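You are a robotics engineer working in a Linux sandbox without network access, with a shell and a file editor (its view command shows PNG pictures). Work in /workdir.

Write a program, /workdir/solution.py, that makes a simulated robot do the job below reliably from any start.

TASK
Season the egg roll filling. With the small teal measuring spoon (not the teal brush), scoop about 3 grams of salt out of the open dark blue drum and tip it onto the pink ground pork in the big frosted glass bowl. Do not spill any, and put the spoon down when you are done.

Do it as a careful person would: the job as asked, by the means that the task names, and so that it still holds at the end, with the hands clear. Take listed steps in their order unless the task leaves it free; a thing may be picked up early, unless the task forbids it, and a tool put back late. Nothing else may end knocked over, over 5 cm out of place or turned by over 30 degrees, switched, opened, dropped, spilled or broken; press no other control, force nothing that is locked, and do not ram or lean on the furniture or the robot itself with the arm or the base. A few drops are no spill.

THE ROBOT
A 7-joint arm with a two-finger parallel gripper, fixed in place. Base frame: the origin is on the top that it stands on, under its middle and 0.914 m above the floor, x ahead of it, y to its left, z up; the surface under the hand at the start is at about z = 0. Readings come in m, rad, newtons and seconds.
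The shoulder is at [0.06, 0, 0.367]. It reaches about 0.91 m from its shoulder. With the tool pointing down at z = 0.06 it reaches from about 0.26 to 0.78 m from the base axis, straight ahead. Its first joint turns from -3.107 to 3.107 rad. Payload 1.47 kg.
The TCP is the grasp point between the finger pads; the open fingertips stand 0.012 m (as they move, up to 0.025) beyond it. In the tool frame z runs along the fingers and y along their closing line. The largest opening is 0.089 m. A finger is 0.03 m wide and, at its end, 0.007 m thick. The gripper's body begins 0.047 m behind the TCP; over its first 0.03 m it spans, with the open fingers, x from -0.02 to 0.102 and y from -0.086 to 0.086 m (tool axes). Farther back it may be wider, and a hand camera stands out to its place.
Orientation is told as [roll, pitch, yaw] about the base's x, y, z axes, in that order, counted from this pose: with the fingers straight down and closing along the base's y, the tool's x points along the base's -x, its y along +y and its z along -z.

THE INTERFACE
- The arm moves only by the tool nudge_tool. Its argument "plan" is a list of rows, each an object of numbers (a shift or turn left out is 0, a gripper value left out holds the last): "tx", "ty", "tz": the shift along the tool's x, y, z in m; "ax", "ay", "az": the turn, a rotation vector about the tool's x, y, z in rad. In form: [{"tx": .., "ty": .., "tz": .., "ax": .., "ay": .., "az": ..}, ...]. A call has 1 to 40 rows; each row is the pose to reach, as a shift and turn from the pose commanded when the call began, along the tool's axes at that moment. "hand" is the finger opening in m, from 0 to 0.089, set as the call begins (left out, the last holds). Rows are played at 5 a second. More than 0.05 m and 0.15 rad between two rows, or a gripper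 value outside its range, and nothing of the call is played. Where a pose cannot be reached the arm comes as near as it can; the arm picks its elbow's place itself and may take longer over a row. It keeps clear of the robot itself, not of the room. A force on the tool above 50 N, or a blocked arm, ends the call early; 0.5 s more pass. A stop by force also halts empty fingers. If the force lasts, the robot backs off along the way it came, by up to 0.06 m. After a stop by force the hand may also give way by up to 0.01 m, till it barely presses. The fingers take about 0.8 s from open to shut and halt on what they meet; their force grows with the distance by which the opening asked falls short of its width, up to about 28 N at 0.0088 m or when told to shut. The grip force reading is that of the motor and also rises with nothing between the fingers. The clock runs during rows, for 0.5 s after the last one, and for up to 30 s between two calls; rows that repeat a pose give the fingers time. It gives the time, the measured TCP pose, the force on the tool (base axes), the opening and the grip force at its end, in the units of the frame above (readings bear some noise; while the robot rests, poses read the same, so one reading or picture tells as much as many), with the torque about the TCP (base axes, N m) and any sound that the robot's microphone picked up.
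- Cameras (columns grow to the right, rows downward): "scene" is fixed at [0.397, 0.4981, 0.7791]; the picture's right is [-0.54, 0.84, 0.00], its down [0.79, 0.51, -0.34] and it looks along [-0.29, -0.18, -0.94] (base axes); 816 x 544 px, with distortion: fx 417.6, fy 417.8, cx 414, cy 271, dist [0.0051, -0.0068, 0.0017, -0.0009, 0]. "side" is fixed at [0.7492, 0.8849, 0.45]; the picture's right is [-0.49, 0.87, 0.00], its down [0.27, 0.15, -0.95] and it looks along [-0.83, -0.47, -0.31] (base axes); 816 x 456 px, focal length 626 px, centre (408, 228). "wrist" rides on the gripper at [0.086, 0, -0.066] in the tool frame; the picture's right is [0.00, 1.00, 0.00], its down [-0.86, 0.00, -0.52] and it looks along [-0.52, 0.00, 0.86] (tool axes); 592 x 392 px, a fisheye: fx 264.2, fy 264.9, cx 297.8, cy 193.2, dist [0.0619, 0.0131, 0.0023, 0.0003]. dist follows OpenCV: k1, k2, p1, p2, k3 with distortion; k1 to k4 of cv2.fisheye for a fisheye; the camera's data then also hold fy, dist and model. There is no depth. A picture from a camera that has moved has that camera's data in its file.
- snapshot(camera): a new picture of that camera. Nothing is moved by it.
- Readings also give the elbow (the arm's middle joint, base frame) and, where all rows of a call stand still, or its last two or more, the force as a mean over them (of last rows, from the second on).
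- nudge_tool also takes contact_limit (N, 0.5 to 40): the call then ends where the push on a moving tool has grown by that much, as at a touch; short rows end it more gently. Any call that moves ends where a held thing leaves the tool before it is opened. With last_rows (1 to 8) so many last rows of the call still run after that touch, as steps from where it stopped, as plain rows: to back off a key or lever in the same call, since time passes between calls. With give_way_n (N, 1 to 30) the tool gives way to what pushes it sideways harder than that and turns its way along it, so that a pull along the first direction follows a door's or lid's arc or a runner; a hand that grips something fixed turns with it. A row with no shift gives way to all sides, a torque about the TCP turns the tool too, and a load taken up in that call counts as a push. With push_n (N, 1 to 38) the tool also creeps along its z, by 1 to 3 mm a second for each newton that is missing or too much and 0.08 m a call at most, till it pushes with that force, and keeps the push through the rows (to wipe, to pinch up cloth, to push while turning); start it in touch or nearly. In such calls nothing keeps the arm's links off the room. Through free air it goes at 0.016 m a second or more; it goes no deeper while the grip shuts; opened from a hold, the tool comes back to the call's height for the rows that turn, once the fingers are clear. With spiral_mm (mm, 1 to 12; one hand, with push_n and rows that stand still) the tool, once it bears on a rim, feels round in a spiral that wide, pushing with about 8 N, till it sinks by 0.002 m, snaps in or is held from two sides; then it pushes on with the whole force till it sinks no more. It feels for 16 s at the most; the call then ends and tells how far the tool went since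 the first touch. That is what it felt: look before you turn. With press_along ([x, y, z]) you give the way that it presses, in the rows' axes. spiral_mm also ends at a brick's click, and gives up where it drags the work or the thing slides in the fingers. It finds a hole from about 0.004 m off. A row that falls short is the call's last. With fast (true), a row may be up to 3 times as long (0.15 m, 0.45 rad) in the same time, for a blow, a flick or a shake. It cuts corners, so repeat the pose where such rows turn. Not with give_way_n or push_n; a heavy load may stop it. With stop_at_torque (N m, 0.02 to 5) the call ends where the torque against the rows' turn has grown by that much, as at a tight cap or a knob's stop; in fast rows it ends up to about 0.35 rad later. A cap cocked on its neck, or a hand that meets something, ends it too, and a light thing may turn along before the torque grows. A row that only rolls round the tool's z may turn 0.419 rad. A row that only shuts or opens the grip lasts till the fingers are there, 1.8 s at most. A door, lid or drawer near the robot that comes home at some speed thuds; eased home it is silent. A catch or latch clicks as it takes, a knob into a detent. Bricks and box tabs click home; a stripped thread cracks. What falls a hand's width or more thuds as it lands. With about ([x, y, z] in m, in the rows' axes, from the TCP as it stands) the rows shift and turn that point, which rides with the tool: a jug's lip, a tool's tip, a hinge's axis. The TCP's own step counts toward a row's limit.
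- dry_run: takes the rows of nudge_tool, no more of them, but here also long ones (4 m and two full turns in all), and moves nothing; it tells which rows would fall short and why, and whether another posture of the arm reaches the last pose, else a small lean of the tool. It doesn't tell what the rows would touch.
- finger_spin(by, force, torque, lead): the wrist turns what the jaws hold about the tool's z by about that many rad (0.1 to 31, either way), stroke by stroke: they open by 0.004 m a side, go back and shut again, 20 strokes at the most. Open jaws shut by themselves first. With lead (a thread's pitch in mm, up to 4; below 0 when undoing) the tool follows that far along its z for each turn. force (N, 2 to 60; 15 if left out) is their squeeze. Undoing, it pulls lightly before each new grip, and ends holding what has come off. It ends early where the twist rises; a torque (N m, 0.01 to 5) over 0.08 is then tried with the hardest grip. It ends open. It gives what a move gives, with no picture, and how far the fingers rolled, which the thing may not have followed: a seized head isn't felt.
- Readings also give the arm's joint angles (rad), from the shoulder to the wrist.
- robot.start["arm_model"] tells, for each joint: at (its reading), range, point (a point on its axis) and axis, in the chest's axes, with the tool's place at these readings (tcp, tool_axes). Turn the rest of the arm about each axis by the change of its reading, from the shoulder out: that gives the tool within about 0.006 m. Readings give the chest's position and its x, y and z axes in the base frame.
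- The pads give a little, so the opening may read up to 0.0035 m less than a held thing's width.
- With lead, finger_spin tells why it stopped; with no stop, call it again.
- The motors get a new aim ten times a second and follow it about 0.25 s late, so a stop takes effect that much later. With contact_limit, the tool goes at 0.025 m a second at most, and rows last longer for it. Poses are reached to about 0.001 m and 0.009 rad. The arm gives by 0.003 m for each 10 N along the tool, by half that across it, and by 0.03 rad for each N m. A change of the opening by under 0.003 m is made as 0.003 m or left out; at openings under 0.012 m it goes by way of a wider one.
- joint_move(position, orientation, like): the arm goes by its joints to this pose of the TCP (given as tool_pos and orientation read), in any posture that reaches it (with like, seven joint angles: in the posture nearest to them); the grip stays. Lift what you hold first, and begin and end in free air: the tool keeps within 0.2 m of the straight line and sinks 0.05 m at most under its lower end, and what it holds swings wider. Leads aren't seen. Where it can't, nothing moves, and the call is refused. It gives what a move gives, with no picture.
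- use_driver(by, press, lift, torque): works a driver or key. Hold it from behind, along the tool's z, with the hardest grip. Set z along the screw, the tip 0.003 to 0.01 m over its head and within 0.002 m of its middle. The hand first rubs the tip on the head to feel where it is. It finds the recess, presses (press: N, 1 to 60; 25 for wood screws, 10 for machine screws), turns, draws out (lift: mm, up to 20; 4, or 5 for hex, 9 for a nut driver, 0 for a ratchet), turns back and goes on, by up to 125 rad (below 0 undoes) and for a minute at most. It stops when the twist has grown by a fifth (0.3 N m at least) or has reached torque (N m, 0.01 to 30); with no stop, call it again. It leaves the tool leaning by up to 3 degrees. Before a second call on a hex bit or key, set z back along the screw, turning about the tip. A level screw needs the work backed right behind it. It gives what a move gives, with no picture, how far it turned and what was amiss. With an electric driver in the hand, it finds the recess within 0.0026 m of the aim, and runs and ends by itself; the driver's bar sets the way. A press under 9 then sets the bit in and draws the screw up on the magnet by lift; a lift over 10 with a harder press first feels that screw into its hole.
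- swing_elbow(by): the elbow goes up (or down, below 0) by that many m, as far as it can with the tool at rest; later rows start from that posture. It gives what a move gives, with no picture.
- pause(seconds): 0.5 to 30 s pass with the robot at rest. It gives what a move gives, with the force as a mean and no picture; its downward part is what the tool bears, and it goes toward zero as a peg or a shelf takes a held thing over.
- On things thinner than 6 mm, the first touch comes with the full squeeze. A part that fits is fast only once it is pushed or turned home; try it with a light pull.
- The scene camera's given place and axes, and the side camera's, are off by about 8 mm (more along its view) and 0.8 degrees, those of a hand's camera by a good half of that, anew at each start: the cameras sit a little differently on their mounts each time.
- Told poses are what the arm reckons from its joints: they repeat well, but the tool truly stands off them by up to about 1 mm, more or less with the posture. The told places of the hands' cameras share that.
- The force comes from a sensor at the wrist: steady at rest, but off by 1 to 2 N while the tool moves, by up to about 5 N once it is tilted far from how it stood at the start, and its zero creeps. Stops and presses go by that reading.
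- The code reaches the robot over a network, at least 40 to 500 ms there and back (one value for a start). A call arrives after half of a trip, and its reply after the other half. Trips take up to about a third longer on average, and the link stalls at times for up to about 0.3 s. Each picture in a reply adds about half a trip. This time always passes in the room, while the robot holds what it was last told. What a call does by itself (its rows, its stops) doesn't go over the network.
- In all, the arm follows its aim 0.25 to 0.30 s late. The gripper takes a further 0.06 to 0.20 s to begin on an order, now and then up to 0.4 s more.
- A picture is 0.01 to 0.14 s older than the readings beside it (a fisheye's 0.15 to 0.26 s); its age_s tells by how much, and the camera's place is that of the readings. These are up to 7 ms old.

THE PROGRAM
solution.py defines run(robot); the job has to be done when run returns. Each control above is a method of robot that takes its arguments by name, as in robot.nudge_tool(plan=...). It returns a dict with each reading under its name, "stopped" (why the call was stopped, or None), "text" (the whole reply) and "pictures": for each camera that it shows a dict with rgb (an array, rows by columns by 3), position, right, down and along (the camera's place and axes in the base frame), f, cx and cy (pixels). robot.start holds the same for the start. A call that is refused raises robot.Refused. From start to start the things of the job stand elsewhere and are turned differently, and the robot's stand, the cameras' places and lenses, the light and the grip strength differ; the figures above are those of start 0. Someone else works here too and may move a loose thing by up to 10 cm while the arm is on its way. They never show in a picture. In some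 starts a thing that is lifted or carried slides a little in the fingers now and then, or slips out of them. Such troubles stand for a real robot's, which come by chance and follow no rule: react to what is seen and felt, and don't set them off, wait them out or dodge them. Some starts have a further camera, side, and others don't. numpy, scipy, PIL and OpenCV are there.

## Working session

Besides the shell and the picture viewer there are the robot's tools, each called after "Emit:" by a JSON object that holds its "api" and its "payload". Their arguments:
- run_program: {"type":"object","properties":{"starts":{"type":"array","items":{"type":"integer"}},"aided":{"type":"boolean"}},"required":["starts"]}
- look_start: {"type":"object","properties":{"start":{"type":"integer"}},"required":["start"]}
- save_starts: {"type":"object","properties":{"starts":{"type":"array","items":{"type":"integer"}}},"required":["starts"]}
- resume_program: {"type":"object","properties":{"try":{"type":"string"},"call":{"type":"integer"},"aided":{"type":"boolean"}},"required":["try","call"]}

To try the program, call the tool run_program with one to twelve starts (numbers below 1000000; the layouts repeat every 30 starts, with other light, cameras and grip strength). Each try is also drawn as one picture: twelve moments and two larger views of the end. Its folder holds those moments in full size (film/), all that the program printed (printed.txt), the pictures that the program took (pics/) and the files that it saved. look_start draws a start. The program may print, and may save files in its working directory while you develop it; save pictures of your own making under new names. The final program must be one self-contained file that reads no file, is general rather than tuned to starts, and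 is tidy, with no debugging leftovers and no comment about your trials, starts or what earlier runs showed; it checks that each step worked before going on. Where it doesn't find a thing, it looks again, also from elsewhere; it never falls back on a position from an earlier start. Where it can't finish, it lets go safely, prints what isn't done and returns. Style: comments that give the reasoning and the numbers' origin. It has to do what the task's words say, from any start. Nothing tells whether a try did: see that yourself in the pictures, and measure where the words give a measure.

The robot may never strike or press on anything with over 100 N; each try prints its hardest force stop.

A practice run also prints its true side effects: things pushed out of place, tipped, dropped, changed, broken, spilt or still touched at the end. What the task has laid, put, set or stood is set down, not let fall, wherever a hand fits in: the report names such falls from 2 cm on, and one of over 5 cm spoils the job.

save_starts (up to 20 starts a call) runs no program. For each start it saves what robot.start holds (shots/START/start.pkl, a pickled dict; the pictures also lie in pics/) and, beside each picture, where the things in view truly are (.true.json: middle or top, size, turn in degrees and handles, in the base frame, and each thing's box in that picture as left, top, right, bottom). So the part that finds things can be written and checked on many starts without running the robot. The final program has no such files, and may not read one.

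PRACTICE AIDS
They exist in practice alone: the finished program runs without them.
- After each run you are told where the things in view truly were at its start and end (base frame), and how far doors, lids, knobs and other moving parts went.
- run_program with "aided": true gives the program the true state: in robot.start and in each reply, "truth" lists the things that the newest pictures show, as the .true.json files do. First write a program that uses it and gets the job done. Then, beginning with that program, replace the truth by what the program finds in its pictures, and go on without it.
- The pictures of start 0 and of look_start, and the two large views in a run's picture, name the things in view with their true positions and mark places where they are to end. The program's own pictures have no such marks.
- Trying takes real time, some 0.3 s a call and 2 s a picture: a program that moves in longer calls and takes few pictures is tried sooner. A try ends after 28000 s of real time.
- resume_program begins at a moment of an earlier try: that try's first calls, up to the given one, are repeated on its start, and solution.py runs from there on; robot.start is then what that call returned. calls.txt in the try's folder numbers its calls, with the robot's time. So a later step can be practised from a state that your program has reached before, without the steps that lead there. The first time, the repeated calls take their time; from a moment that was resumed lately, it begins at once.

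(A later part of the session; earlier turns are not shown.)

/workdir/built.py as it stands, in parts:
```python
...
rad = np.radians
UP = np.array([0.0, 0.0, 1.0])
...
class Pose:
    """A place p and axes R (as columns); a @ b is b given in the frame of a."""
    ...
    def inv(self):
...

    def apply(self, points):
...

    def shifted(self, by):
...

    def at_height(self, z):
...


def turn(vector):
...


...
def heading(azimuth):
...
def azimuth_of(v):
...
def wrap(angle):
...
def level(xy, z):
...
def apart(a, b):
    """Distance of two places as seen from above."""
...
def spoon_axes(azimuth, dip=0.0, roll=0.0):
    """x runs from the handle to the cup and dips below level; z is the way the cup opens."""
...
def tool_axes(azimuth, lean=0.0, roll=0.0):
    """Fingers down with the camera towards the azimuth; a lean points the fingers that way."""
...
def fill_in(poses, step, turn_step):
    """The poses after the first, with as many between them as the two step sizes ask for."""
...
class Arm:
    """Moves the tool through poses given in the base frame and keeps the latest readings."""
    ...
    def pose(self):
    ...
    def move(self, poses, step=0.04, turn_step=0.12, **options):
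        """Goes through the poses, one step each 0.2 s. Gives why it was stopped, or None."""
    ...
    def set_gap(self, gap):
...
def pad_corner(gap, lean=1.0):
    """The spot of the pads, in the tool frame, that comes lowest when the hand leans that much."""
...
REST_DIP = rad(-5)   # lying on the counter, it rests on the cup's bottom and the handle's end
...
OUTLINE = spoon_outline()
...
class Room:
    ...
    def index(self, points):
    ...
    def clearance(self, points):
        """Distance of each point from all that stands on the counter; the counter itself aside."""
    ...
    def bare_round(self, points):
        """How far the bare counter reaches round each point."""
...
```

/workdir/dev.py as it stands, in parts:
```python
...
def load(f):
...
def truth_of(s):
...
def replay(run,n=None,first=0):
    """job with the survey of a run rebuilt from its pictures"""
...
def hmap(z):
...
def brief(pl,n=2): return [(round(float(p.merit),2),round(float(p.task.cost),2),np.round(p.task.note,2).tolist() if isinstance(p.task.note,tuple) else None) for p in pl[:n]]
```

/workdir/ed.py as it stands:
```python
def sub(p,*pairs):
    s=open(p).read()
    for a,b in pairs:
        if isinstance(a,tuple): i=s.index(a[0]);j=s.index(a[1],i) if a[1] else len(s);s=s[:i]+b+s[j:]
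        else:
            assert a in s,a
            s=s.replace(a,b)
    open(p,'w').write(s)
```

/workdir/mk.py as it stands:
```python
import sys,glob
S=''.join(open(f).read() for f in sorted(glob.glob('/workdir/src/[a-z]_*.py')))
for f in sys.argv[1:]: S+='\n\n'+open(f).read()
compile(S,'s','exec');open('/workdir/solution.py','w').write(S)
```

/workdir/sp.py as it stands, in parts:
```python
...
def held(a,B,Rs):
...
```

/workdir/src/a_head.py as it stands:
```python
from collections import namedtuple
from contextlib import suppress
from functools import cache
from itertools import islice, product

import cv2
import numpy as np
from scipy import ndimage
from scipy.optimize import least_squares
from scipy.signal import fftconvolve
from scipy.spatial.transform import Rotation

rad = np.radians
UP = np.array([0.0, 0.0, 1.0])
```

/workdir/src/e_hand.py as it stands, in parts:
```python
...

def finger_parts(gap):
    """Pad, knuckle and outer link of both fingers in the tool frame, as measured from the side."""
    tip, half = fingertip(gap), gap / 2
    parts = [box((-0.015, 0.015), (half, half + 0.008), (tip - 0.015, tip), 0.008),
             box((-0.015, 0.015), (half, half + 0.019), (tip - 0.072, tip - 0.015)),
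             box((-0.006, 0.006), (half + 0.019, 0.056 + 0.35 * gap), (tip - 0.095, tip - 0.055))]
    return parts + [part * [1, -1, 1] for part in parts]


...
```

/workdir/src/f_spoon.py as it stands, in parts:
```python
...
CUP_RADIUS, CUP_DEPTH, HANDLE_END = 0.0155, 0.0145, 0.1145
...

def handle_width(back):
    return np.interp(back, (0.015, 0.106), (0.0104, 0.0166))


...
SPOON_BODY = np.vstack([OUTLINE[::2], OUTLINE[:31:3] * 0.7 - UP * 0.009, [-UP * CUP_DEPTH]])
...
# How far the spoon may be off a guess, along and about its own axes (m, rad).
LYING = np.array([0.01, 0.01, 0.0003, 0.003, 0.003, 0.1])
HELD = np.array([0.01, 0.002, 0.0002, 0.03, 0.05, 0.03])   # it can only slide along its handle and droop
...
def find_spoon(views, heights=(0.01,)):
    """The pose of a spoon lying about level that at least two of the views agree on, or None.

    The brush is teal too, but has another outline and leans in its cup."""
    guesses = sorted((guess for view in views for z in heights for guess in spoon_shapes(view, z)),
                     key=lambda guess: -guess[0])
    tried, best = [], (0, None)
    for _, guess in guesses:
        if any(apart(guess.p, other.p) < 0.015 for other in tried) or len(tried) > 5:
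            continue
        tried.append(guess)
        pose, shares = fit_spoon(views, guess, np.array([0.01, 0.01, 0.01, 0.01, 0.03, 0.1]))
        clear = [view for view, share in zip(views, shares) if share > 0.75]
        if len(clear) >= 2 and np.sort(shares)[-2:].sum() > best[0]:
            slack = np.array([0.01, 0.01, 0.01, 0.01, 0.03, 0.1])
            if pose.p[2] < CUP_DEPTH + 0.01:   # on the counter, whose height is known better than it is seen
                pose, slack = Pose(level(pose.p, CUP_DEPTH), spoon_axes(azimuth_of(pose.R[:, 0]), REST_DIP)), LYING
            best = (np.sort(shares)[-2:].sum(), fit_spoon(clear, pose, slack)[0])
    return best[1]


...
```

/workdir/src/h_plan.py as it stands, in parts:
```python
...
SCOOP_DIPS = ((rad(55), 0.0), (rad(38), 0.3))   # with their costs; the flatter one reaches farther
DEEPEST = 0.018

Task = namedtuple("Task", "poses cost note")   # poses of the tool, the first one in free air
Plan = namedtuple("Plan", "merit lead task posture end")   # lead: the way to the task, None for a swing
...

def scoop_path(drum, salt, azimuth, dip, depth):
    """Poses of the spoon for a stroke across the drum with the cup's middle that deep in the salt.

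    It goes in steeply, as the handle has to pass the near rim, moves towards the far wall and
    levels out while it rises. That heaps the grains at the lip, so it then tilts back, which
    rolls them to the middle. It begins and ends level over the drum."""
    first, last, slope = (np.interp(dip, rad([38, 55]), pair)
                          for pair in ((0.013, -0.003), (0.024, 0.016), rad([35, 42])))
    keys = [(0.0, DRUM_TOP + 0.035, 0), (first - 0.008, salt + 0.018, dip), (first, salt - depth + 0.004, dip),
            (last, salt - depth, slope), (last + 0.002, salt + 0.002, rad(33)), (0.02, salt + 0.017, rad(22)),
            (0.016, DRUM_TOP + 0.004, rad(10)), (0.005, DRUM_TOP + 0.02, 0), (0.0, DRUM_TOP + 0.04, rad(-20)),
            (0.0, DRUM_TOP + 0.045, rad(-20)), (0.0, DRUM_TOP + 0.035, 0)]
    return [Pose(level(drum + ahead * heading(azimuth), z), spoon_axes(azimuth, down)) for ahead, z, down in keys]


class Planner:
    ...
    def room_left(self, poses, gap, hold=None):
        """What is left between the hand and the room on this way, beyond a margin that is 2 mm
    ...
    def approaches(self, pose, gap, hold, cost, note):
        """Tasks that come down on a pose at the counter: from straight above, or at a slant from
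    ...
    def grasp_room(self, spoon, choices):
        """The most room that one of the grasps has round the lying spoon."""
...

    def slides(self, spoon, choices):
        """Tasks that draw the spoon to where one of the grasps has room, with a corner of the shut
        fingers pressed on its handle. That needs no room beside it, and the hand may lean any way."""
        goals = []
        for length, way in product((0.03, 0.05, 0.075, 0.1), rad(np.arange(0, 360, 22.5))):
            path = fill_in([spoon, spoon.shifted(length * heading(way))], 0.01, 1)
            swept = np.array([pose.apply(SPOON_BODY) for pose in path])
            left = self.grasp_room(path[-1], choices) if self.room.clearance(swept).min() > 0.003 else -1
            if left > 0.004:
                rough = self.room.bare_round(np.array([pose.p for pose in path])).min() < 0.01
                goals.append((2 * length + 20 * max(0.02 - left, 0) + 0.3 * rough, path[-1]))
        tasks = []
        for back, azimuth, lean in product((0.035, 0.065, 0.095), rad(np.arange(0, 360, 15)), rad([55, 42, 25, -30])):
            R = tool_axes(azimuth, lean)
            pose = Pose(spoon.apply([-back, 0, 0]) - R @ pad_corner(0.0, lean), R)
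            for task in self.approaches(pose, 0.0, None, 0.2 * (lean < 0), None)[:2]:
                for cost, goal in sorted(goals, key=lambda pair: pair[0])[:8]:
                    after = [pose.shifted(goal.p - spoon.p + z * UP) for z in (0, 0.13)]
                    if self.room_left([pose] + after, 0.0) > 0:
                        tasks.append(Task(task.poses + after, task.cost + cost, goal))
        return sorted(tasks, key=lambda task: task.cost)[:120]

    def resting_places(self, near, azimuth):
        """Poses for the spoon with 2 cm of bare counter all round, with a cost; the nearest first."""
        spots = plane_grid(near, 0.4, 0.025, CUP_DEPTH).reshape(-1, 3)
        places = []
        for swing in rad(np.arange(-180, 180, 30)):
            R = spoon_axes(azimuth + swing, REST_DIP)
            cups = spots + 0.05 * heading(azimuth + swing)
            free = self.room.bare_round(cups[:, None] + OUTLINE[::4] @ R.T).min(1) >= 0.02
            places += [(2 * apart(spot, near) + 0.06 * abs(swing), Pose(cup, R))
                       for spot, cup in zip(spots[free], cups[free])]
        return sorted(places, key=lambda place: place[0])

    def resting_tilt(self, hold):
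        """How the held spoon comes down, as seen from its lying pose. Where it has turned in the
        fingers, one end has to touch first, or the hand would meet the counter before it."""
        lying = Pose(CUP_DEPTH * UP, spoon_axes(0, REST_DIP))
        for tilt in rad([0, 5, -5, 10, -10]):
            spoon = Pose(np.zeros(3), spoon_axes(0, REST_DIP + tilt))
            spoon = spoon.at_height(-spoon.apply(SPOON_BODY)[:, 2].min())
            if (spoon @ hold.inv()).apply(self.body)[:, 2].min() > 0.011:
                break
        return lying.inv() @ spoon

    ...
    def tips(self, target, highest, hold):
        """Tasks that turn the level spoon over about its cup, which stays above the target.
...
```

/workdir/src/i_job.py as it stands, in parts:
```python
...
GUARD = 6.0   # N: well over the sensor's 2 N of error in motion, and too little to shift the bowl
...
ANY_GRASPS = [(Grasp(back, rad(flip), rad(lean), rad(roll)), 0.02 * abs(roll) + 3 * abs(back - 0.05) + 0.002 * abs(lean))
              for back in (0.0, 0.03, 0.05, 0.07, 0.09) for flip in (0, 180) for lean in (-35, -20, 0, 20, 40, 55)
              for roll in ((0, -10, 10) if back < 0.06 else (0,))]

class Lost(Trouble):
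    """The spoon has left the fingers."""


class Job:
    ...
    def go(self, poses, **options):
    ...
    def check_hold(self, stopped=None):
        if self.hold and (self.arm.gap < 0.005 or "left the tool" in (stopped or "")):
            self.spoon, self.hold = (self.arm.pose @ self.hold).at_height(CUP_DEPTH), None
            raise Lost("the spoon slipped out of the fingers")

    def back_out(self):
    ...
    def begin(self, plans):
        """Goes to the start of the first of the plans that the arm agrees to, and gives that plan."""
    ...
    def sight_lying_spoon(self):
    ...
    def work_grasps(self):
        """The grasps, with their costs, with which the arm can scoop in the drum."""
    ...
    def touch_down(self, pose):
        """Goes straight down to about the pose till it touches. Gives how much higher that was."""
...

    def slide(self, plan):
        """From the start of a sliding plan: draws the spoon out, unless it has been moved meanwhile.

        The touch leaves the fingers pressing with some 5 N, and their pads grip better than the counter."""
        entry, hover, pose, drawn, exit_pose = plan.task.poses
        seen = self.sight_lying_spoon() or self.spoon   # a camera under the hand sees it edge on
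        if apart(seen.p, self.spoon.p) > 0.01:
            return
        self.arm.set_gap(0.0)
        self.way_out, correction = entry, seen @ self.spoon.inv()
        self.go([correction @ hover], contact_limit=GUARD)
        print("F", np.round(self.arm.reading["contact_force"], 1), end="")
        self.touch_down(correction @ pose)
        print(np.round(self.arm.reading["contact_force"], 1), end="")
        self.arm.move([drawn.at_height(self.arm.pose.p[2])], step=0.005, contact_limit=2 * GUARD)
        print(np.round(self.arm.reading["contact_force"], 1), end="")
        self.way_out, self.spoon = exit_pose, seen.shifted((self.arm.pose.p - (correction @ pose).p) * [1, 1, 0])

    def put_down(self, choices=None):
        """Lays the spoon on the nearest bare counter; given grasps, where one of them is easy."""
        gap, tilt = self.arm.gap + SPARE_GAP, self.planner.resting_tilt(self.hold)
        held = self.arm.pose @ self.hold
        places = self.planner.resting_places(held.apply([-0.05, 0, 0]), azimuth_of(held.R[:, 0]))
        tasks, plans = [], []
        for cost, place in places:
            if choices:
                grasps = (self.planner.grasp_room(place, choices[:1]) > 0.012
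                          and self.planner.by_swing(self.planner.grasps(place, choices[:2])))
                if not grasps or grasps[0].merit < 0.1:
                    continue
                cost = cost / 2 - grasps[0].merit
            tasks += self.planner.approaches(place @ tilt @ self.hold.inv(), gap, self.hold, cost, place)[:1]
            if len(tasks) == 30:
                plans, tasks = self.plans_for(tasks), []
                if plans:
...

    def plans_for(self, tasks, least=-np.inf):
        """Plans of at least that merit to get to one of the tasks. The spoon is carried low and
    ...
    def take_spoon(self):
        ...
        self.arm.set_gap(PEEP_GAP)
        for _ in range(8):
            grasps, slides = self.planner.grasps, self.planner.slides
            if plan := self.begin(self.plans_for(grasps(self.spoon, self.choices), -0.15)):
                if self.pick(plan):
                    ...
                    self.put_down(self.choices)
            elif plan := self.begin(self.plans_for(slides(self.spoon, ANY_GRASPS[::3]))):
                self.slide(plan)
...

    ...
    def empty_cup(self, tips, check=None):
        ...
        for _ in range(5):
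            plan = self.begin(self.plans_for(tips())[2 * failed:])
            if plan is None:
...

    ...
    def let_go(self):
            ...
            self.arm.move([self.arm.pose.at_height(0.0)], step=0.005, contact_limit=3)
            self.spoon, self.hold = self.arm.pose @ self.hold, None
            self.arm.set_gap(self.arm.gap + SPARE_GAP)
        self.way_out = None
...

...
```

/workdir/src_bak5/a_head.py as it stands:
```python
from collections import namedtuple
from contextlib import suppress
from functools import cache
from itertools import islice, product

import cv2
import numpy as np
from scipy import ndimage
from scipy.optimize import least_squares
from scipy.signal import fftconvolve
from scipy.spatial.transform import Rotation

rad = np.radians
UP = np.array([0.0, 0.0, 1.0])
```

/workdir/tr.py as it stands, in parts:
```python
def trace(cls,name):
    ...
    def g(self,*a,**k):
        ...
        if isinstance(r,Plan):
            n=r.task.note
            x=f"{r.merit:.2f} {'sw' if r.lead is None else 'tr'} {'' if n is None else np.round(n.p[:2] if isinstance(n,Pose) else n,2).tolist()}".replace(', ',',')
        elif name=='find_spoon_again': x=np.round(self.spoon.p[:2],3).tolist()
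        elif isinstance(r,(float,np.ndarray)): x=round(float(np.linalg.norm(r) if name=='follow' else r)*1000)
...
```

View /workdir/v/a.png

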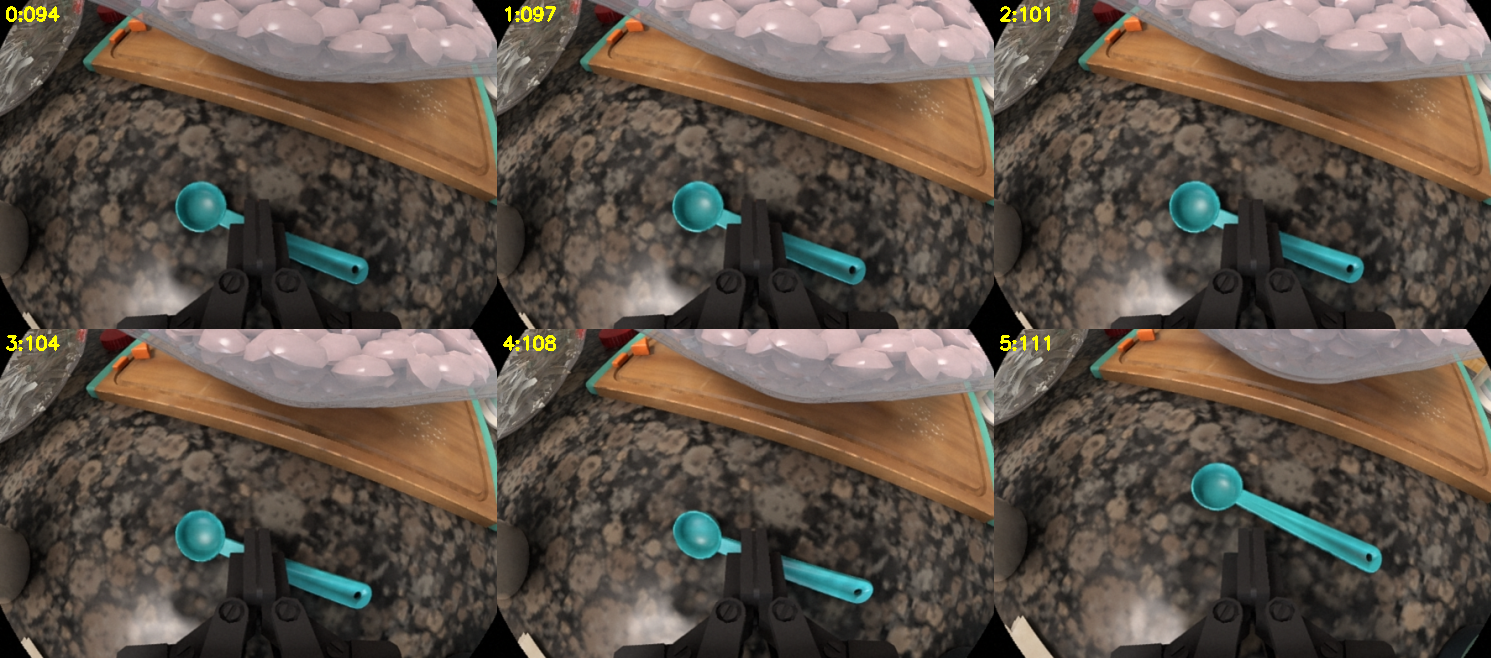

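```bash
cd /workdir
cat > x.py <<'E'
def run(robot):
    arm=Arm.__new__(Arm);arm.robot=robot;arm.reading=robot.pause(seconds=0.5)
    def where():
        arm.reading=robot.pause(seconds=0.5)
        t=robot.snapshot(camera='wrist')['truth']
        t=t['things'] if isinstance(t,dict) else t
        print([(x['centre'],x['yaw'],x['tilt']) for x in t if 'spoon' in x['name']],arm.pose.apply([-.015,0,.025]).round(4),np.round(arm.reading['contact_force'],1))
    P=arm.pose
    arm.move([P.shifted(.015*UP)]);arm.set_gap(0.03)
    sp=Pose([0.3436,0.3621,0.0145],spoon_axes(rad(141.3),REST_DIP))
    way=heading(rad(51.3));R=tool_axes(rad(51.3),rad(55))
    Q=Pose(level(sp.apply([-.055,0,0])+.03*way,0)-R@pad_corner(.03),R)
    print(arm.move([Q.shifted(.025*UP)],step=.01,contact_limit=6),arm.move([Q.shifted(-.005*UP)],step=.002,contact_limit=3));where()
    Q=arm.pose.shifted(.002*UP);arm.move([Q])
    for d in (.02,.03,.04,.06,.09):
        print(arm.move([Q.shifted(-d*way)],step=.005,contact_limit=6));where()
E
python mk.py x.py
```

```text
(no output)
```

Emit:
{"api": "resume_program", "payload": {"try": "runs/026_start102", "call": 73, "aided": true}}

```text
start 102: the program ran to its end; ended at 197 s after 23 calls; force stops 0; side effects: measuring spoon is still touched; picture: runs/029_start102/film.png
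truly, at the start (base frame, m): teal measuring spoon middle [0.381, 0.333, 0.003], turned -39.0 degrees; salt drum middle [0.474, 0.177, 0.064], turned -45.0 degrees; frosted glass bowl middle [0.457, 0.499, 0.078], turned -45.0 degrees; cornstarch lid middle [-0.034, 0.383, 0.148], turned -45.0 degrees; teal pastry brush middle [0.162, 0.391, 0.062], turned 64.0 degrees; brush cup middle [0.155, 0.375, 0.038], turned -45.0 degrees; cornstarch canister middle [-0.034, 0.383, 0.076], turned -45.0 degrees; egg roll wrapper middle [0.177, 0.19, 0.005], its own corners [[0.049, 0.201, 0.003], [0.163, 0.065, 0.005], [0.301, 0.179, 0.005], [0.186, 0.315, 0.004]], 100% lying open; egg roll wrapper middle [0.174, 0.19, 0.003], its own corners [[0.046, 0.197, 0.002], [0.165, 0.064, 0.002], [0.298, 0.183, 0.003], [0.179, 0.316, 0.002]], 100% lying open; egg roll wrapper middle [0.175, 0.185, 0.004], its own corners [[0.048, 0.176, 0.004], [0.182, 0.059, 0.004], [0.3, 0.193, 0.004], [0.165, 0.31, 0.004]], 100% lying open; egg roll wrapper middle [0.179, 0.187, 0.002], its own corners [[0.051, 0.182, 0.002], [0.181, 0.061, 0.001], [0.303, 0.191, 0.002], [0.173, 0.312, 0.002]], 100% lying open; big fluted bowl middle [0.116, 0.607, 0.054], turned -45.0 degrees; oyster sauce bottle middle [-0.16, 0.513, 0.147], turned 67.0 degrees; carrot piece middle [0.31, 0.573, 0.023], turned -25.0 degrees; egg roll middle [0.323, 0.059, 0.018], turned 42.0 degrees; garlic powder lid middle [0.265, 0.675, 0.008], turned -45.0 degrees
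truly, at the end (base frame, m): teal measuring spoon middle [0.335, 0.274, 0.003], turned -33.0 degrees; salt drum middle [0.474, 0.177, 0.064], turned -45.0 degrees; frosted glass bowl middle [0.457, 0.499, 0.078], turned -45.0 degrees; egg roll wrapper middle [0.177, 0.19, 0.005], its own corners [[0.049, 0.201, 0.003], [0.163, 0.065, 0.005], [0.301, 0.179, 0.005], [0.186, 0.315, 0.004]], 100% lying open; egg roll wrapper middle [0.179, 0.187, 0.002], its own corners [[0.051, 0.182, 0.002], [0.181, 0.061, 0.001], [0.303, 0.191, 0.002], [0.173, 0.312, 0.002]], 100% lying open; egg roll wrapper middle [0.174, 0.19, 0.003], its own corners [[0.046, 0.197, 0.002], [0.165, 0.064, 0.002], [0.298, 0.183, 0.003], [0.179, 0.316, 0.002]], 100% lying open; egg roll wrapper middle [0.175, 0.185, 0.004], its own corners [[0.048, 0.176, 0.004], [0.182, 0.059, 0.004], [0.3, 0.193, 0.004], [0.165, 0.31, 0.004]], 100% lying open; brush cup middle [0.155, 0.375, 0.038], turned -45.0 degrees; egg roll middle [0.323, 0.059, 0.018], turned 42.0 degrees; teal pastry brush middle [0.162, 0.391, 0.062], turned 64.0 degrees; egg roll middle [0.355, 0.027, 0.018], turned 45.0 degrees; egg roll middle [0.387, -0.005, 0.018], turned 48.0 degrees; steel tray middle [0.389, -0.007, 0.009], turned -45.0 degrees; carrot piece middle [0.281, 0.563, 0.02], turned 55.0 degrees; carrot piece middle [0.31, 0.573, 0.023], turned -25.0 degrees; cutting board middle [0.503, 0.535, 0.008], turned -36.0 degrees
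None stopped in row 14: the force on the tool changed by as much as was asked; the commanded pose now lies on the row's line, as far along as the tool got
[([0.381, 0.334, 0.003], -39.0, 5)] [0.4049 0.3513 0.0009] [ 0.3  0.1 -0.3]
None
[([0.377, 0.328, 0.003], -38.0, 5)] [0.3932 0.3358 0.0039] [0.9 0.5 2.3]
stopped in row 3: the force on the tool changed by as much as was asked; the commanded pose now lies on the row's line, as far along as the tool got
[([0.371, 0.322, 0.004], -37.0, 7)] [0.3865 0.3295 0.0043] [0.7 0.2 5.2]
stopped in row 3: the force on the tool changed by as much as was asked; the commanded pose now lies on the row's line, as far along as the tool got
[([0.367, 0.316, 0.003], -36.0, 5)] [0.3837 0.3242 0.0045] [ 0.2 -0.2 -0.3]
stopped in row 6: the force on the tool changed by as much as was asked; the commanded pose now lies on the row's line, as far along as the tool got
[([0.355, 0.301, 0.003], -34.0, 5)] [0.3712 0.3098 0.0031] [ 0.2  0.2 -0.5]
None
[([0.335, 0.274, 0.003], -33.0, 6)] [0.3491 0.2812 0.0048] [0.7 0.8 3. ]
```

```bash
cd /workdir && ls runs | tr '\n' ' '; ls v/J*; grep -l "slide" runs/*/printed.txt; grep -o "begin[^;]*;[^;]*;[^;]*slide[^;]*;" runs/0{1,2}*/printed.txt | grep -v "start102\|026_" | head; python - <<'E'
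from dev import *
for s in range(30):
    th=truth_of(s);sp=th.get('teal measuring spoon');b=th.get('frosted glass bowl');d=th.get('salt drum')
    if not(sp and b): print(s,'--',bool(sp),bool(b));continue
    c=np.array(sp['centre']);v=c-np.array(b['centre']);a=rad(sp['yaw']+180)
    print(s,'dist',round(np.hypot(*v[:2]),3),'angle to radial',round(np.degrees(wrap(a-azimuth_of(v)))), 'drum',round(apart(c,d['centre']),3) if d else None, 'base',round(np.hypot(*c[:2]),2))
E
```

```text
003_start0 004_start0 005_start21 006_start8 007_start8 008_start38 009_start38 010_start38 011_start14 011_start15 011_start23 011_start5 012_start31 013_start31 013_start44 013_start45 014_start38 014_start45 015_start45 016_start45 017_start53 017_start60 017_start68 017_start74 018_start68 019_start53 019_start60 019_start68 019_start74 020_start60 021_start60 022_start90 022_start91 022_start92 022_start93 022_start94 022_start95 022_start96 022_start97 023_start90 024_start94 025_start100 025_start101 025_start102 025_start90 025_start98 025_start99 026_start102 026_start96 027_start102 028_start102 029_start102 v/J012_start31_0.pkl
v/J013_start31_0.pkl
v/J013_start44_0.pkl
v/J013_start45_0.pkl
v/J013_start45_50.pkl
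v/J014_start38_0.pkl
v/J014_start45_0.pkl
v/J017_start53_0.pkl
v/J017_start60_0.pkl
v/J017_start68_0.pkl
v/J017_start74_0.pkl
v/J019_start53_0.pkl
v/J019_start60_0.pkl
v/J019_start68_0.pkl
v/J019_start74_0.pkl
v/J022_start92_0.pkl
v/J022_start93_0.pkl
v/J022_start94_0.pkl
v/J022_start96_0.pkl
v/J022_start97_0.pkl
v/J025_start102_0.pkl
runs/013_start45/printed.txt
runs/014_start45/printed.txt
runs/022_start96/printed.txt
runs/025_start102/printed.txt
runs/026_start102/printed.txt
runs/026_start96/printed.txt
runs/013_start45/printed.txt:begin None; 89 begin (-0.0, True, array([0.104, 0.438, 0.013])); 100 slide False;
runs/013_start45/printed.txt:begin None; 115 begin (-0.09, True, array([0.137, 0.415, 0.015])); 118 slide False;
runs/014_start45/printed.txt:begin (-0.01, True, array([0.105, 0.438, 0.012])); 107 touch_down -0.0004; 112 slide True;
runs/014_start45/printed.txt:begin (0.34, True, array([0.112, 0.452, 0.014])); 146 touch_down -0.0019; 149 slide True;
runs/022_start96/printed.txt:begin (0.04, 'swing', [0.298, 0.301, 0.014]); 99 touch_down -0.001; 104 slide True;
runs/022_start96/printed.txt:begin ; 128 begin (0.11, 'swing', [0.346, 0.278, 0.011]); 129 slide False;
runs/022_start96/printed.txt:begin (0.16, 'swing', [0.345, 0.302, 0.018]); 176 touch_down -0.0038; 180 slide True;
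0 dist 0.218 angle to radial -53 drum 0.233 base 0.46
1 dist 0.234 angle to radial 163 drum 0.263 base 0.44
2 dist 0.245 angle to radial 35 drum 0.243 base 0.43
3 dist 0.206 angle to radial 169 drum 0.259 base 0.48
4 dist 0.254 angle to radial -77 drum 0.188 base 0.43
5 dist 0.181 angle to radial -108 drum 0.26 base 0.5
6 dist 0.185 angle to radial -102 drum 0.172 base 0.51
7 dist 0.224 angle to radial 18 drum 0.174 base 0.47
8 dist 0.219 angle to radial 116 drum 0.192 base 0.47
9 dist 0.261 angle to radial 123 drum 0.192 base 0.43
10 dist 0.205 angle to radial -66 drum 0.206 base 0.48
11 dist 0.28 angle to radial -113 drum 0.219 base 0.4
12 dist 0.183 angle to radial -104 drum 0.182 base 0.51
13 dist 0.196 angle to radial 88 drum 0.281 base 0.49
14 dist 0.293 angle to radial 80 drum 0.191 base 0.7
15 dist 0.194 angle to radial 48 drum 0.143 base 0.53
16 dist 0.219 angle to radial -4 drum 0.227 base 0.46
17 dist 0.228 angle to radial 16 drum 0.189 base 0.45
18 dist 0.226 angle to radial -107 drum 0.239 base 0.45
19 dist 0.255 angle to radial -10 drum 0.207 base 0.43
20 dist 0.182 angle to radial 106 drum 0.214 base 0.5
21 dist 0.228 angle to radial -165 drum 0.279 base 0.45
22 dist 0.229 angle to radial -93 drum 0.233 base 0.45
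23 dist 0.472 angle to radial 177 drum 0.447 base 0.24
24 dist 0.273 angle to radial -96 drum 0.248 base 0.4
25 dist 0.253 angle to radial -34 drum 0.111 base 0.47
26 dist 0.206 angle to radial 8 drum 0.232 base 0.47
27 dist 0.184 angle to radial -122 drum 0.208 base 0.5
28 dist 0.21 angle to radial 160 drum 0.253 base 0.47
29 dist 0.461 angle to radial -163 drum 0.446 base 0.27
```

```bash
cd /workdir
python - <<'E'
from ed import sub
sub('src/h_plan.py',
("def scoop_path(",'''def rakings(spoon):
    """Ways to draw the spoon sideways, by two fingertips that reach over its handle and come down
    behind it: the gap, the tool's pose, and pairs of the tool's shift and the spoon's pose after it."""
    gap, middle = 0.03, spoon.apply([-0.055, 0, 0])   # one fingertip on each side of its centre of weight
    for side, skew, lean in product(rad([-90, 90]), rad([0, -12, 12, -25, 25]), rad([55, 42, 30, 15, -20, -32])):
        way = azimuth_of(spoon.R[:, 0]) + side + skew
        R = tool_axes(way + np.pi * (lean < 0), lean)
        behind = 0.011 + 0.013 * np.tan(abs(lean)) + 0.023 * np.tan(abs(skew))   # clear of the handle's top
        squared = Pose(middle + turn(UP * skew) @ (spoon.p - middle), turn(UP * skew) @ spoon.R)
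        yield (gap, Pose(level(middle + behind * heading(way), 0) - R @ pad_corner(gap, lean), R),
               [(-(length + 0.008) * heading(way), squared.shifted(-length * heading(way))) for length in SLIDES])


def towings(spoon):
    """The same for drawing it lengthwise, by a corner of the shut fingers in its cup, with the
    handle trailing. Drawn sideways like that, it would only roll."""
    ends = []
    for length, swing in product(SLIDES, rad([0, -22, 22, -45, 45, 180])):
        shift, end = length * heading(azimuth_of(spoon.R[:, 0]) + swing), spoon
        for cup in np.linspace(spoon.p, spoon.p + shift, 10):
            end = Pose(cup, spoon_axes(azimuth_of(cup - end.apply([-HANDLE_END, 0, 0])), REST_DIP))
        ends.append((shift, end))
    for azimuth, lean, roll in product(rad(np.arange(0, 360, 10)), rad([55, 42, -35]), rad([0, -15, 15])):
        R = tool_axes(azimuth, lean, roll)
        yield 0.0, Pose(spoon.p - 0.009 * UP - R @ pad_corner(0.0, lean), R), ends


def scoop_path('''),
("DEEPEST = 0.018\n","DEEPEST = 0.018\nSLIDES = (0.03, 0.05, 0.075, 0.1)   # m that the spoon may be drawn along the counter\n"),
(("    def slides(","    def resting_places("),'''    def slides(self, spoon, choices):
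        """Tasks that draw the spoon along the counter to where one of the grasps has room."""
        @cache
        def cost_of(end):
            way = [spoon] + fill_in([spoon, end], 0.01, 0.2)
            if self.room.clearance(np.array([pose.apply(SPOON_BODY) for pose in way[1:]])).min() < 0.003:
                return None
            left = self.grasp_room(end, choices)
            rough = self.room.bare_round(np.array([pose.p for pose in way])).min() < 0.01
            return 2 * apart(spoon.p, end.p) + 20 * max(0.02 - left, 0) + 0.3 * rough if left > 0.004 else None

        tasks = []
        for gap, pose, ends in chain(rakings(spoon), towings(spoon)):
            awkward = 0.2 * (gap == 0) + 0.4 * abs(pose.R[2, 1])   # raking is surer, and so is an unrolled hand
            for task, (shift, end) in product(self.approaches(pose, gap, None, awkward, None)[:2], ends):
                after = [pose.shifted(shift + z * UP) for z in (0, 0.13)]
                if cost_of(end) is not None and self.room_left([pose] + after, gap) > 0:
                    tasks.append(Task(task.poses + after, task.cost + cost_of(end), (gap, end)))
        return sorted(tasks, key=lambda task: task.cost)[:120]

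'''),
("lying = Pose(CUP_DEPTH * UP, spoon_axes(0, REST_DIP))\n        for","flat = lying(np.zeros(2), 0)\n        for"),
("return lying.inv() @ spoon","return flat.inv() @ spoon"),
)
sub('src/a_head.py',("import islice","import chain, islice"))
sub('src/e_hand.py') 
sub('src/f_spoon.py',
("def handle_width(",'''def lying(cup, azimuth):
    """The pose of the spoon on the counter."""
    return Pose(level(cup, CUP_DEPTH), spoon_axes(azimuth, REST_DIP))


def handle_width('''),
("[0.01, 0.01, 0.0003, 0.003, 0.003, 0.1]","[0.01, 0.01, 1e-5, 1e-4, 1e-4, 0.1]"),
("Pose(level(pose.p, CUP_DEPTH), spoon_axes(azimuth_of(pose.R[:, 0]), REST_DIP)), LYING","lying(pose.p, azimuth_of(pose.R[:, 0])), LYING"))
sub('src/i_job.py',
("""            self.spoon, self.hold = (self.arm.pose @ self.hold).at_height(CUP_DEPTH), None
            raise Lost("the spoon slipped out of the fingers")
""","""            self.part_with_spoon()
            raise Lost("the spoon slipped out of the fingers")

    def part_with_spoon(self):
        held, self.hold = self.arm.pose @ self.hold, None
        self.spoon = lying(held.p, azimuth_of(held.R[:, 0]))
"""),
("            self.spoon, self.hold = self.arm.pose @ self.hold, None\n            self.arm.set_gap","            self.part_with_spoon()\n            self.arm.set_gap"),
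(("    def slide(self, plan):","    def put_down("),'''    def slide(self, plan):
        """From the start of a sliding plan: draws the spoon out, unless it has been moved meanwhile."""
        (entry, hover, pose, drawn, exit_pose), (gap, end) = plan.task.poses, plan.task.note
        seen = self.sight_lying_spoon() or self.spoon   # a camera under the hand sees it edge on
        if apart(seen.p, self.spoon.p) > 0.01:
            return
        self.arm.set_gap(gap)
        self.way_out, correction = entry, seen @ self.spoon.inv()
        self.go([correction @ hover], contact_limit=GUARD)
        self.touch_down(correction @ pose)
        self.go([self.arm.pose.shifted(0.0015 * UP)])
        # Slanting fingers wedge the handle down with some 6 N; rising a little keeps that from growing.
        self.arm.move([drawn.at_height(self.arm.pose.p[2] + 0.0015)], step=0.005, contact_limit=2.5 * GUARD)
        self.way_out, self.spoon = exit_pose, end

'''),
("""        for _ in range(8):
            grasps, slides = self.planner.grasps, self.planner.slides
""","""        for attempt in range(8):
            grasps, slides = self.planner.grasps, self.planner.slides
"""),
("self.plans_for(slides(self.spoon, ANY_GRASPS[::3]))):","rotated(self.plans_for(slides(self.spoon, ANY_GRASPS[::3])), attempt ** 2)):"),
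("class Lost(Trouble):",'''def rotated(plans, by):
    """The plans with the first few last, so that a new attempt isn't the same as one that failed."""
    return plans[by:] + plans[:by]


class Lost(Trouble):'''),
("self.begin(self.plans_for(tips())[2 * failed:])","self.begin(rotated(self.plans_for(tips()), 2 * failed))"),
)
sub('tr.py',("            n=r.task.note\n","            n=r.task.note\n            if isinstance(n,tuple) and isinstance(n[1],Pose): n=[n[0],*n[1].p[:2]]\n"))
E
cat > t.py <<'E'
from dev import *
from multiprocessing import Pool
def frame(s):
    th=truth_of(s);b=np.array(th['frosted glass bowl']['centre']);d=np.array(th['salt drum']['centre']);a=azimuth_of(d-b)
    return Pose(level(b,0),turn(UP*a))
C=np.array([frame(s).inv().apply(truth_of(s)['teal measuring spoon']['centre']) for s in range(30) if s not in(23,29,14)])
def one(a):
    run,k=a;job=JOBS[run];rng=np.random.default_rng(k)
    s=int(run.split('start')[-1]);c=C[rng.integers(len(C))]+rng.normal(0,.012,3);az=rng.uniform(-np.pi,np.pi)
    job.spoon=sp=lying(frame(s).apply(c)+.0495*heading(az),az);P=job.planner
    if job.room.clearance(sp.apply(SPOON_BODY)).min()<.004: return None
    t=time.time()
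    if job.plans_for(P.grasps(sp,job.choices),-.15): r='work'
    elif job.plans_for(P.grasps(sp,ANY_GRASPS),-.2): r='any'
    elif pl:=job.plans_for(P.slides(sp,ANY_GRASPS[::3])): r=f"slide{pl[0].task.note[0]} {pl[0].merit:.2f}"
    else: r=f'NONE {k} {c[:2]} {np.degrees(az):.0f}'
    return r+f' {time.time()-t:.0f}s'*(r[0] in 'sN')
JOBS={}
for run in ('runs/025_start102','runs/019_start68','runs/022_start97'):
    JOBS[run]=job=replay(run,5 if '102' not in run else None);job.choices=job.work_grasps()
print(C.min(0),C.max(0),os.cpu_count())
from collections import Counter
with Pool() as p:
    for run in JOBS:
        R=p.map(one,[(run,k) for k in range(80)]);print(run,Counter(R))
E
OMP_NUM_THREADS=1 OPENBLAS_NUM_THREADS=1 timeout 560 python t.py
```

```text
Traceback (most recent call last):
  File "/workdir/t.py", line 20, in <module>
    JOBS[run]=job=replay(run,5 if '102' not in run else None);job.choices=job.work_grasps()
                  ~~~~~~^^^^^^^^^^^^^^^^^^^^^^^^^^^^^^^^^^^^^
  File "/workdir/dev.py", line 41, in replay
    job.spoon=find_spoon([v for st in job.stations[:3] for v in st]);job.find_things();job.salt=job.room.salt_level(job.drum);job.room.take_out(job.spoon);job.settle();return job
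                                                                                                ~~~~~~~~~~~~~~~~~~~^^^^^^^^^^
  File "/workdir/built.py", line 715, in salt_level
    return float(np.median(self.heights[(self.distances(drum) < 0.03) & (self.heights > 0)]))
                                         ~~~~~~~~~~~~~~^^^^^^
  File "/workdir/built.py", line 682, in distances
    return np.linalg.norm(self.grid[..., :2] - place[:2], axis=2)
                                               ~~~~~^^^^
TypeError: 'NoneType' object is not subscriptable
```

```bash
cd /workdir && python - <<'E'
from dev import *
for f in sorted(glob.glob('v/J0*')):
    st,m=pickle.load(open(f,'rb'));print(f,len(st),end='; ')
E
head -c 300 runs/019_start68/printed.txt; echo; head -c 300 runs/022_start97/printed.txt; echo; head -c 200 runs/025_start98/printed.txt; nproc
```

```text
v/J012_start31_0.pkl 4; v/J013_start31_0.pkl 4; v/J013_start44_0.pkl 4; v/J013_start45_0.pkl 4; v/J013_start45_50.pkl 2; v/J014_start38_0.pkl 4; v/J014_start45_0.pkl 4; v/J017_start53_0.pkl 5; v/J017_start60_0.pkl 4; v/J017_start68_0.pkl 4; v/J017_start74_0.pkl 5; v/J019_start53_0.pkl 4; v/J019_start60_0.pkl 3; v/J019_start68_0.pkl 4; v/J019_start74_0.pkl 4; v/J022_start92_0.pkl 4; v/J022_start93_0.pkl 4; v/J022_start94_0.pkl 4; v/J022_start96_0.pkl 4; v/J022_start97_0.pkl 1; v/J025_start102_0.pkl 6; 59 survey ; 86 begin (0.12, 'swing', [0.08, 0.0, 0.52, 0.0]); 100 touch_down -0.0005; 105 pick True; 114 begin (0.38, 'tr', [6.02, 0.96]); 115 follow [-0.001, -0.001, 0.0]; stroke 0.0030 2.28; stroke 0.0032 2.99; 144 begin (-0.04, 'tr', None); 145 check_spoon_in_hand 0.0036; 145 follow [0.0, -0.0015
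100 survey ; 123 begin ; 132 begin (0.28, 'swing', [0.05, 0.0, -0.35, 0.0]); 148 touch_down -0.0016; 155 pick True; 172 begin (0.52, 'swing', [0.369, 0.502, 0.012]); 180 touch_down 0.0047; 185 put_down ; 191 find_spoon_again ; 198 begin (0.25, 'swing', [0.08, 0.0, 0.79, 0.0]); 214 touch_down -0.0024
72 surve ; 109 begin -0.07 sw [0.08,0.0,0.66,0.0]; 131 pick True; 140 begin 0.38 tr [6.02,0.96]; stroke 0.0030 1.81; stroke 0.0035 2.05; stroke 0.0041 2.37; stroke 0.0043 2.62; stroke 0.0048 3.43; Tra2
```

```bash
cd /workdir && rm v/J022_start97_0.pkl && sed -i "s#'runs/022_start97')#'runs/014_start45')#; s/range(80)/range(50)/; s/print(run,Counter(R))/print(run,Counter(R),flush=True)/" t.py && OMP_NUM_THREADS=1 OPENBLAS_NUM_THREADS=1 timeout 570 python t.py
```

```text
[ 0.0982 -0.2039  0.003 ] [ 0.2413 -0.0474  0.003 ] 2
runs/025_start102 Counter({'any': 27, 'work': 8, None: 6, 'slide0.0 -0.14 1s': 1, 'NONE 8 [ 0.1251 -0.1309] 133 1s': 1, 'slide0.0 -0.12 2s': 1, 'slide0.03 0.03 2s': 1, 'slide0.03 0.18 2s': 1, 'NONE 31 [ 0.1911 -0.0401] 64 0s': 1, 'NONE 34 [ 0.1244 -0.157 ] -6 1s': 1, 'NONE 38 [ 0.1699 -0.0727] 121 0s': 1, 'NONE 45 [ 0.1359 -0.1461] 4 1s': 1})
runs/019_start68 Counter({'any': 27, 'work': 14, None: 3, 'NONE 4 [ 0.1391 -0.0946] 39 0s': 1, 'NONE 13 [ 0.1065 -0.1363] -152 1s': 1, 'NONE 18 [ 0.1298 -0.1397] 169 1s': 1, 'NONE 25 [ 0.0981 -0.1758] -179 1s': 1, 'slide0.03 -0.03 2s': 1, 'slide0.0 0.00 3s': 1})
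runs/014_start45 Counter({'any': 27, 'work': 14, None: 3, 'NONE 4 [ 0.1391 -0.0946] 39 0s': 1, 'NONE 13 [ 0.1065 -0.1363] -152 1s': 1, 'NONE 18 [ 0.1298 -0.1397] 169 1s': 1, 'NONE 25 [ 0.0981 -0.1758] -179 1s': 1, 'slide0.03 -0.05 1s': 1, 'slide0.0 -0.01 2s': 1})
```

```bash
cd /workdir && cat > t2.py <<'E'
exec(open('t.py').read().split('JOBS={}')[0])
JOBS={}
ims=[]
for run,ks in (('runs/025_start102',(8,31,34,38,45)),('runs/019_start68',(4,13,18,25))):
    JOBS[run]=job=replay(run);job.choices=job.work_grasps();P=job.planner
    for k in ks:
        one((run,k));sp=job.spoon
        G=P.grasps(sp,ANY_GRASPS);pl=job.plans_for(G)
        print(run[-5:],k,'cup r',round(apart(sp.p,job.bowl),3),'end r',round(apart(sp.apply([-.11,0,0]),job.bowl),3),'anyroom',round(P.grasp_room(sp,ANY_GRASPS),4),'tasks',len(G),brief(pl,1),'slides',len(P.slides(sp,ANY_GRASPS[::3])),
          'rake room',round(max(P.room_left([p],g) for g,p,e in rakings(sp)),4),'tow room',round(max(P.room_left([p],g) for g,p,e in towings(sp)),4))
        im=hmap(job.room.heights);c=np.rint(job.room.index(sp.p)).astype(int)
        im=cv2.resize(im[c[0]-50:c[0]+50,c[1]-50:c[1]+50],None,fx=3,fy=3,interpolation=cv2.INTER_NEAREST)
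        cv2.polylines(im,[np.rint((job.room.index(sp.apply(OUTLINE))-c+50.5)[:,::-1]*3).astype(np.int32)],True,(255,255,255));cv2.putText(im,str(k),(5,20),0,.7,(255,255,255),2);ims.append(im)
ims.append(ims[0]*0);cv2.imwrite('v/a.png',np.vstack([np.hstack(ims[:5]),np.hstack(ims[5:])]))
E
python t2.py
```

```text
rt102 8 cup r 0.183 end r 0.192 anyroom -0.006 tasks 0 [] slides 0 rake room -0.006 tow room 0.0283
rt102 31 cup r 0.147 end r 0.251 anyroom 0.0103 tasks 2 [(-0.26, 0.45, [0.05, 3.14, -0.61, 0.17])] slides 0 rake room 0.0024 tow room -0.0049
rt102 34 cup r 0.169 end r 0.244 anyroom 0.0025 tasks 4 [(-0.28, 0.7, [0.03, 0.0, 0.7, 0.17])] slides 0 rake room -0.0001 tow room 0.0125
rt102 38 cup r 0.156 end r 0.226 anyroom -0.006 tasks 0 [] slides 0 rake room -0.006 tow room 0.0037
rt102 45 cup r 0.164 end r 0.246 anyroom 0.0012 tasks 4 [(-0.28, 0.62, [0.05, 0.0, 0.7, 0.17])] slides 0 rake room 0.0028 tow room 0.0113
art68 4 cup r 0.156 end r 0.201 anyroom 0.0044 tasks 1 [] slides 0 rake room -0.006 tow room 0.0021
art68 13 cup r 0.203 end r 0.151 anyroom -0.006 tasks 0 [] slides 0 rake room -0.006 tow room 0.0326
art68 18 cup r 0.187 end r 0.212 anyroom 0.0102 tasks 2 [] slides 0 rake room -0.006 tow room 0.0326
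art68 25 cup r 0.218 end r 0.197 anyroom -0.0001 tasks 0 [] slides 0 rake room 0.0016 tow room 0.0197
```

View /workdir/v/a.png

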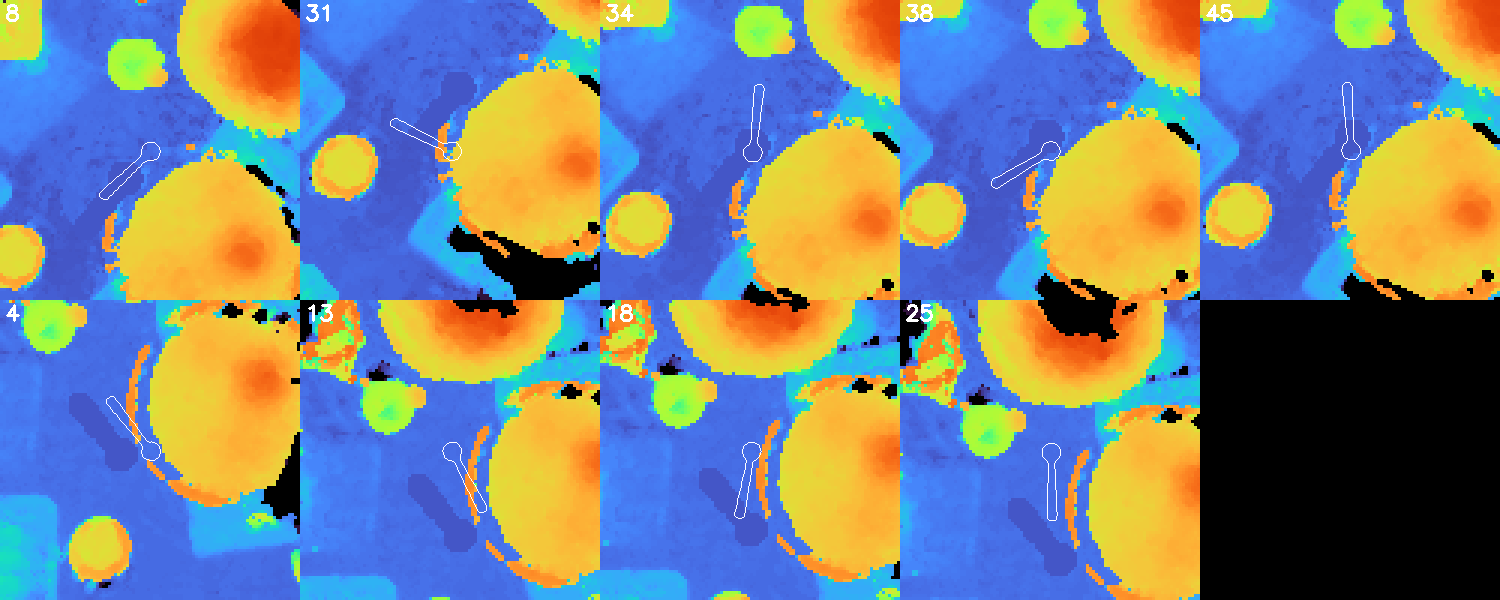

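```bash
cd /workdir && python - <<'E'
from ed import sub
sub('src/h_plan.py',
(("def rakings(","def towings("),'''def rakings(spoon):
    """Ways to draw the spoon sideways, by fingertips that reach over its handle and come down
    behind it: the gap, the tool's pose, and pairs of the tool's shift and the spoon's pose after it.

    Either the hand leans back and rakes with two fingertips, one on each side of the spoon's centre
    of weight, or it rolls back and rakes with the broad side of the shut fingers."""
    middle = spoon.apply([-0.05, 0, 0])
    hands = [(0.03, tool_axes(np.pi * (lean < 0), lean)) for lean in rad([60, 52, 42, 30, -22, -35])]
    hands += [(0.0, tool_axes(side * np.pi / 2, 0, -side * roll)) for side in (1, -1) for roll in rad([22, 32, 40])]
    for (gap, R), side, skew in product(hands, rad([-90, 90]), rad([0, -12, 12, -25, 25])):
        across = azimuth_of(spoon.R[:, 0]) + side
        way, R = heading(across + skew), turn(UP * (across + skew)) @ R
        fingers = np.vstack(finger_parts(gap, 0.003)) @ R.T
        low = fingers[fingers[:, 2] < fingers[:, 2].min() + CUP_DEPTH]   # what could land on the handle
        reach = (0.011 - (low @ heading(across)).min()) / np.cos(skew)
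        squared = Pose(middle + turn(UP * skew) @ (spoon.p - middle), turn(UP * skew) @ spoon.R)
        yield (gap, Pose(level(middle + reach * way, -fingers[:, 2].min()), R),
               [(-(length + 0.008) * way, squared.shifted(-length * way)) for length in SLIDES])


'''),
("""        for gap, pose, ends in chain(rakings(spoon), towings(spoon)):
            awkward = 0.2 * (gap == 0) + 0.4 * abs(pose.R[2, 1])   # raking is surer, and so is an unrolled hand
            for task, (shift, end) in product(self.approaches(pose, gap, None, awkward, None)[:2], ends):
                after = [pose.shifted(shift + z * UP) for z in (0, 0.13)]
                if cost_of(end) is not None and self.room_left([pose] + after, gap) > 0:
                    tasks.append(Task(task.poses + after, task.cost + cost_of(end), (gap, end)))
""","""        for ways, doubt in ((rakings(spoon), 0.0), (towings(spoon), 0.25)):
            for gap, pose, ends in ways:
                for task, (shift, end) in product(self.approaches(pose, gap, None, doubt, None)[:2], ends):
                    after = [pose.shifted(shift + z * UP) for z in (0, 0.13)]
                    if cost_of(end) is not None and self.room_left([pose] + after, gap) > 0:
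                        tasks.append(Task(task.poses + after, task.cost + cost_of(end), (gap, end)))
"""))
sub('src/a_head.py',("import chain, islice","import islice"))
sub('src/e_hand.py',("def finger_parts(gap):","def finger_parts(gap, spacing=0.011):"),
("(tip - 0.015, tip), 0.008),","(tip - 0.015, tip), min(spacing, 0.008)),"),("(tip - 0.072, tip - 0.015)),","(tip - 0.072, tip - 0.015), spacing),"))
E
python - <<'E'
from dev import *
for side in (1,-1): print(tool_axes(side*np.pi/2,0,-side*.5)[:,2])
E
sed -i "s/(8,31,34,38,45)/(8,31,34,38,45)/" t2.py; python t2.py
```

```text
[ 0.4794 -0.     -0.8776]
[ 0.4794  0.     -0.8776]
rt102 8 cup r 0.183 end r 0.192 anyroom -0.006 tasks 0 [] slides 0 rake room -0.006 tow room 0.0283
rt102 31 cup r 0.147 end r 0.251 anyroom 0.0103 tasks 2 [(-0.26, 0.45, [0.05, 3.14, -0.61, 0.17])] slides 0 rake room -0.0007 tow room -0.0049
rt102 34 cup r 0.169 end r 0.244 anyroom 0.0025 tasks 4 [(-0.28, 0.7, [0.03, 0.0, 0.7, 0.17])] slides 0 rake room -0.0009 tow room 0.0125
rt102 38 cup r 0.156 end r 0.226 anyroom -0.006 tasks 0 [] slides 0 rake room -0.006 tow room 0.0037
rt102 45 cup r 0.164 end r 0.246 anyroom 0.0012 tasks 4 [(-0.28, 0.62, [0.05, 0.0, 0.7, 0.17])] slides 0 rake room -0.0019 tow room 0.0113
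art68 4 cup r 0.156 end r 0.201 anyroom 0.0044 tasks 1 [] slides 0 rake room -0.006 tow room 0.0021
art68 13 cup r 0.203 end r 0.151 anyroom -0.006 tasks 0 [] slides 0 rake room -0.006 tow room 0.0326
art68 18 cup r 0.187 end r 0.212 anyroom 0.0102 tasks 2 [] slides 0 rake room -0.0024 tow room 0.0326
art68 25 cup r 0.218 end r 0.197 anyroom -0.0001 tasks 0 [] slides 2 rake room 0.0051 tow room 0.0197
```

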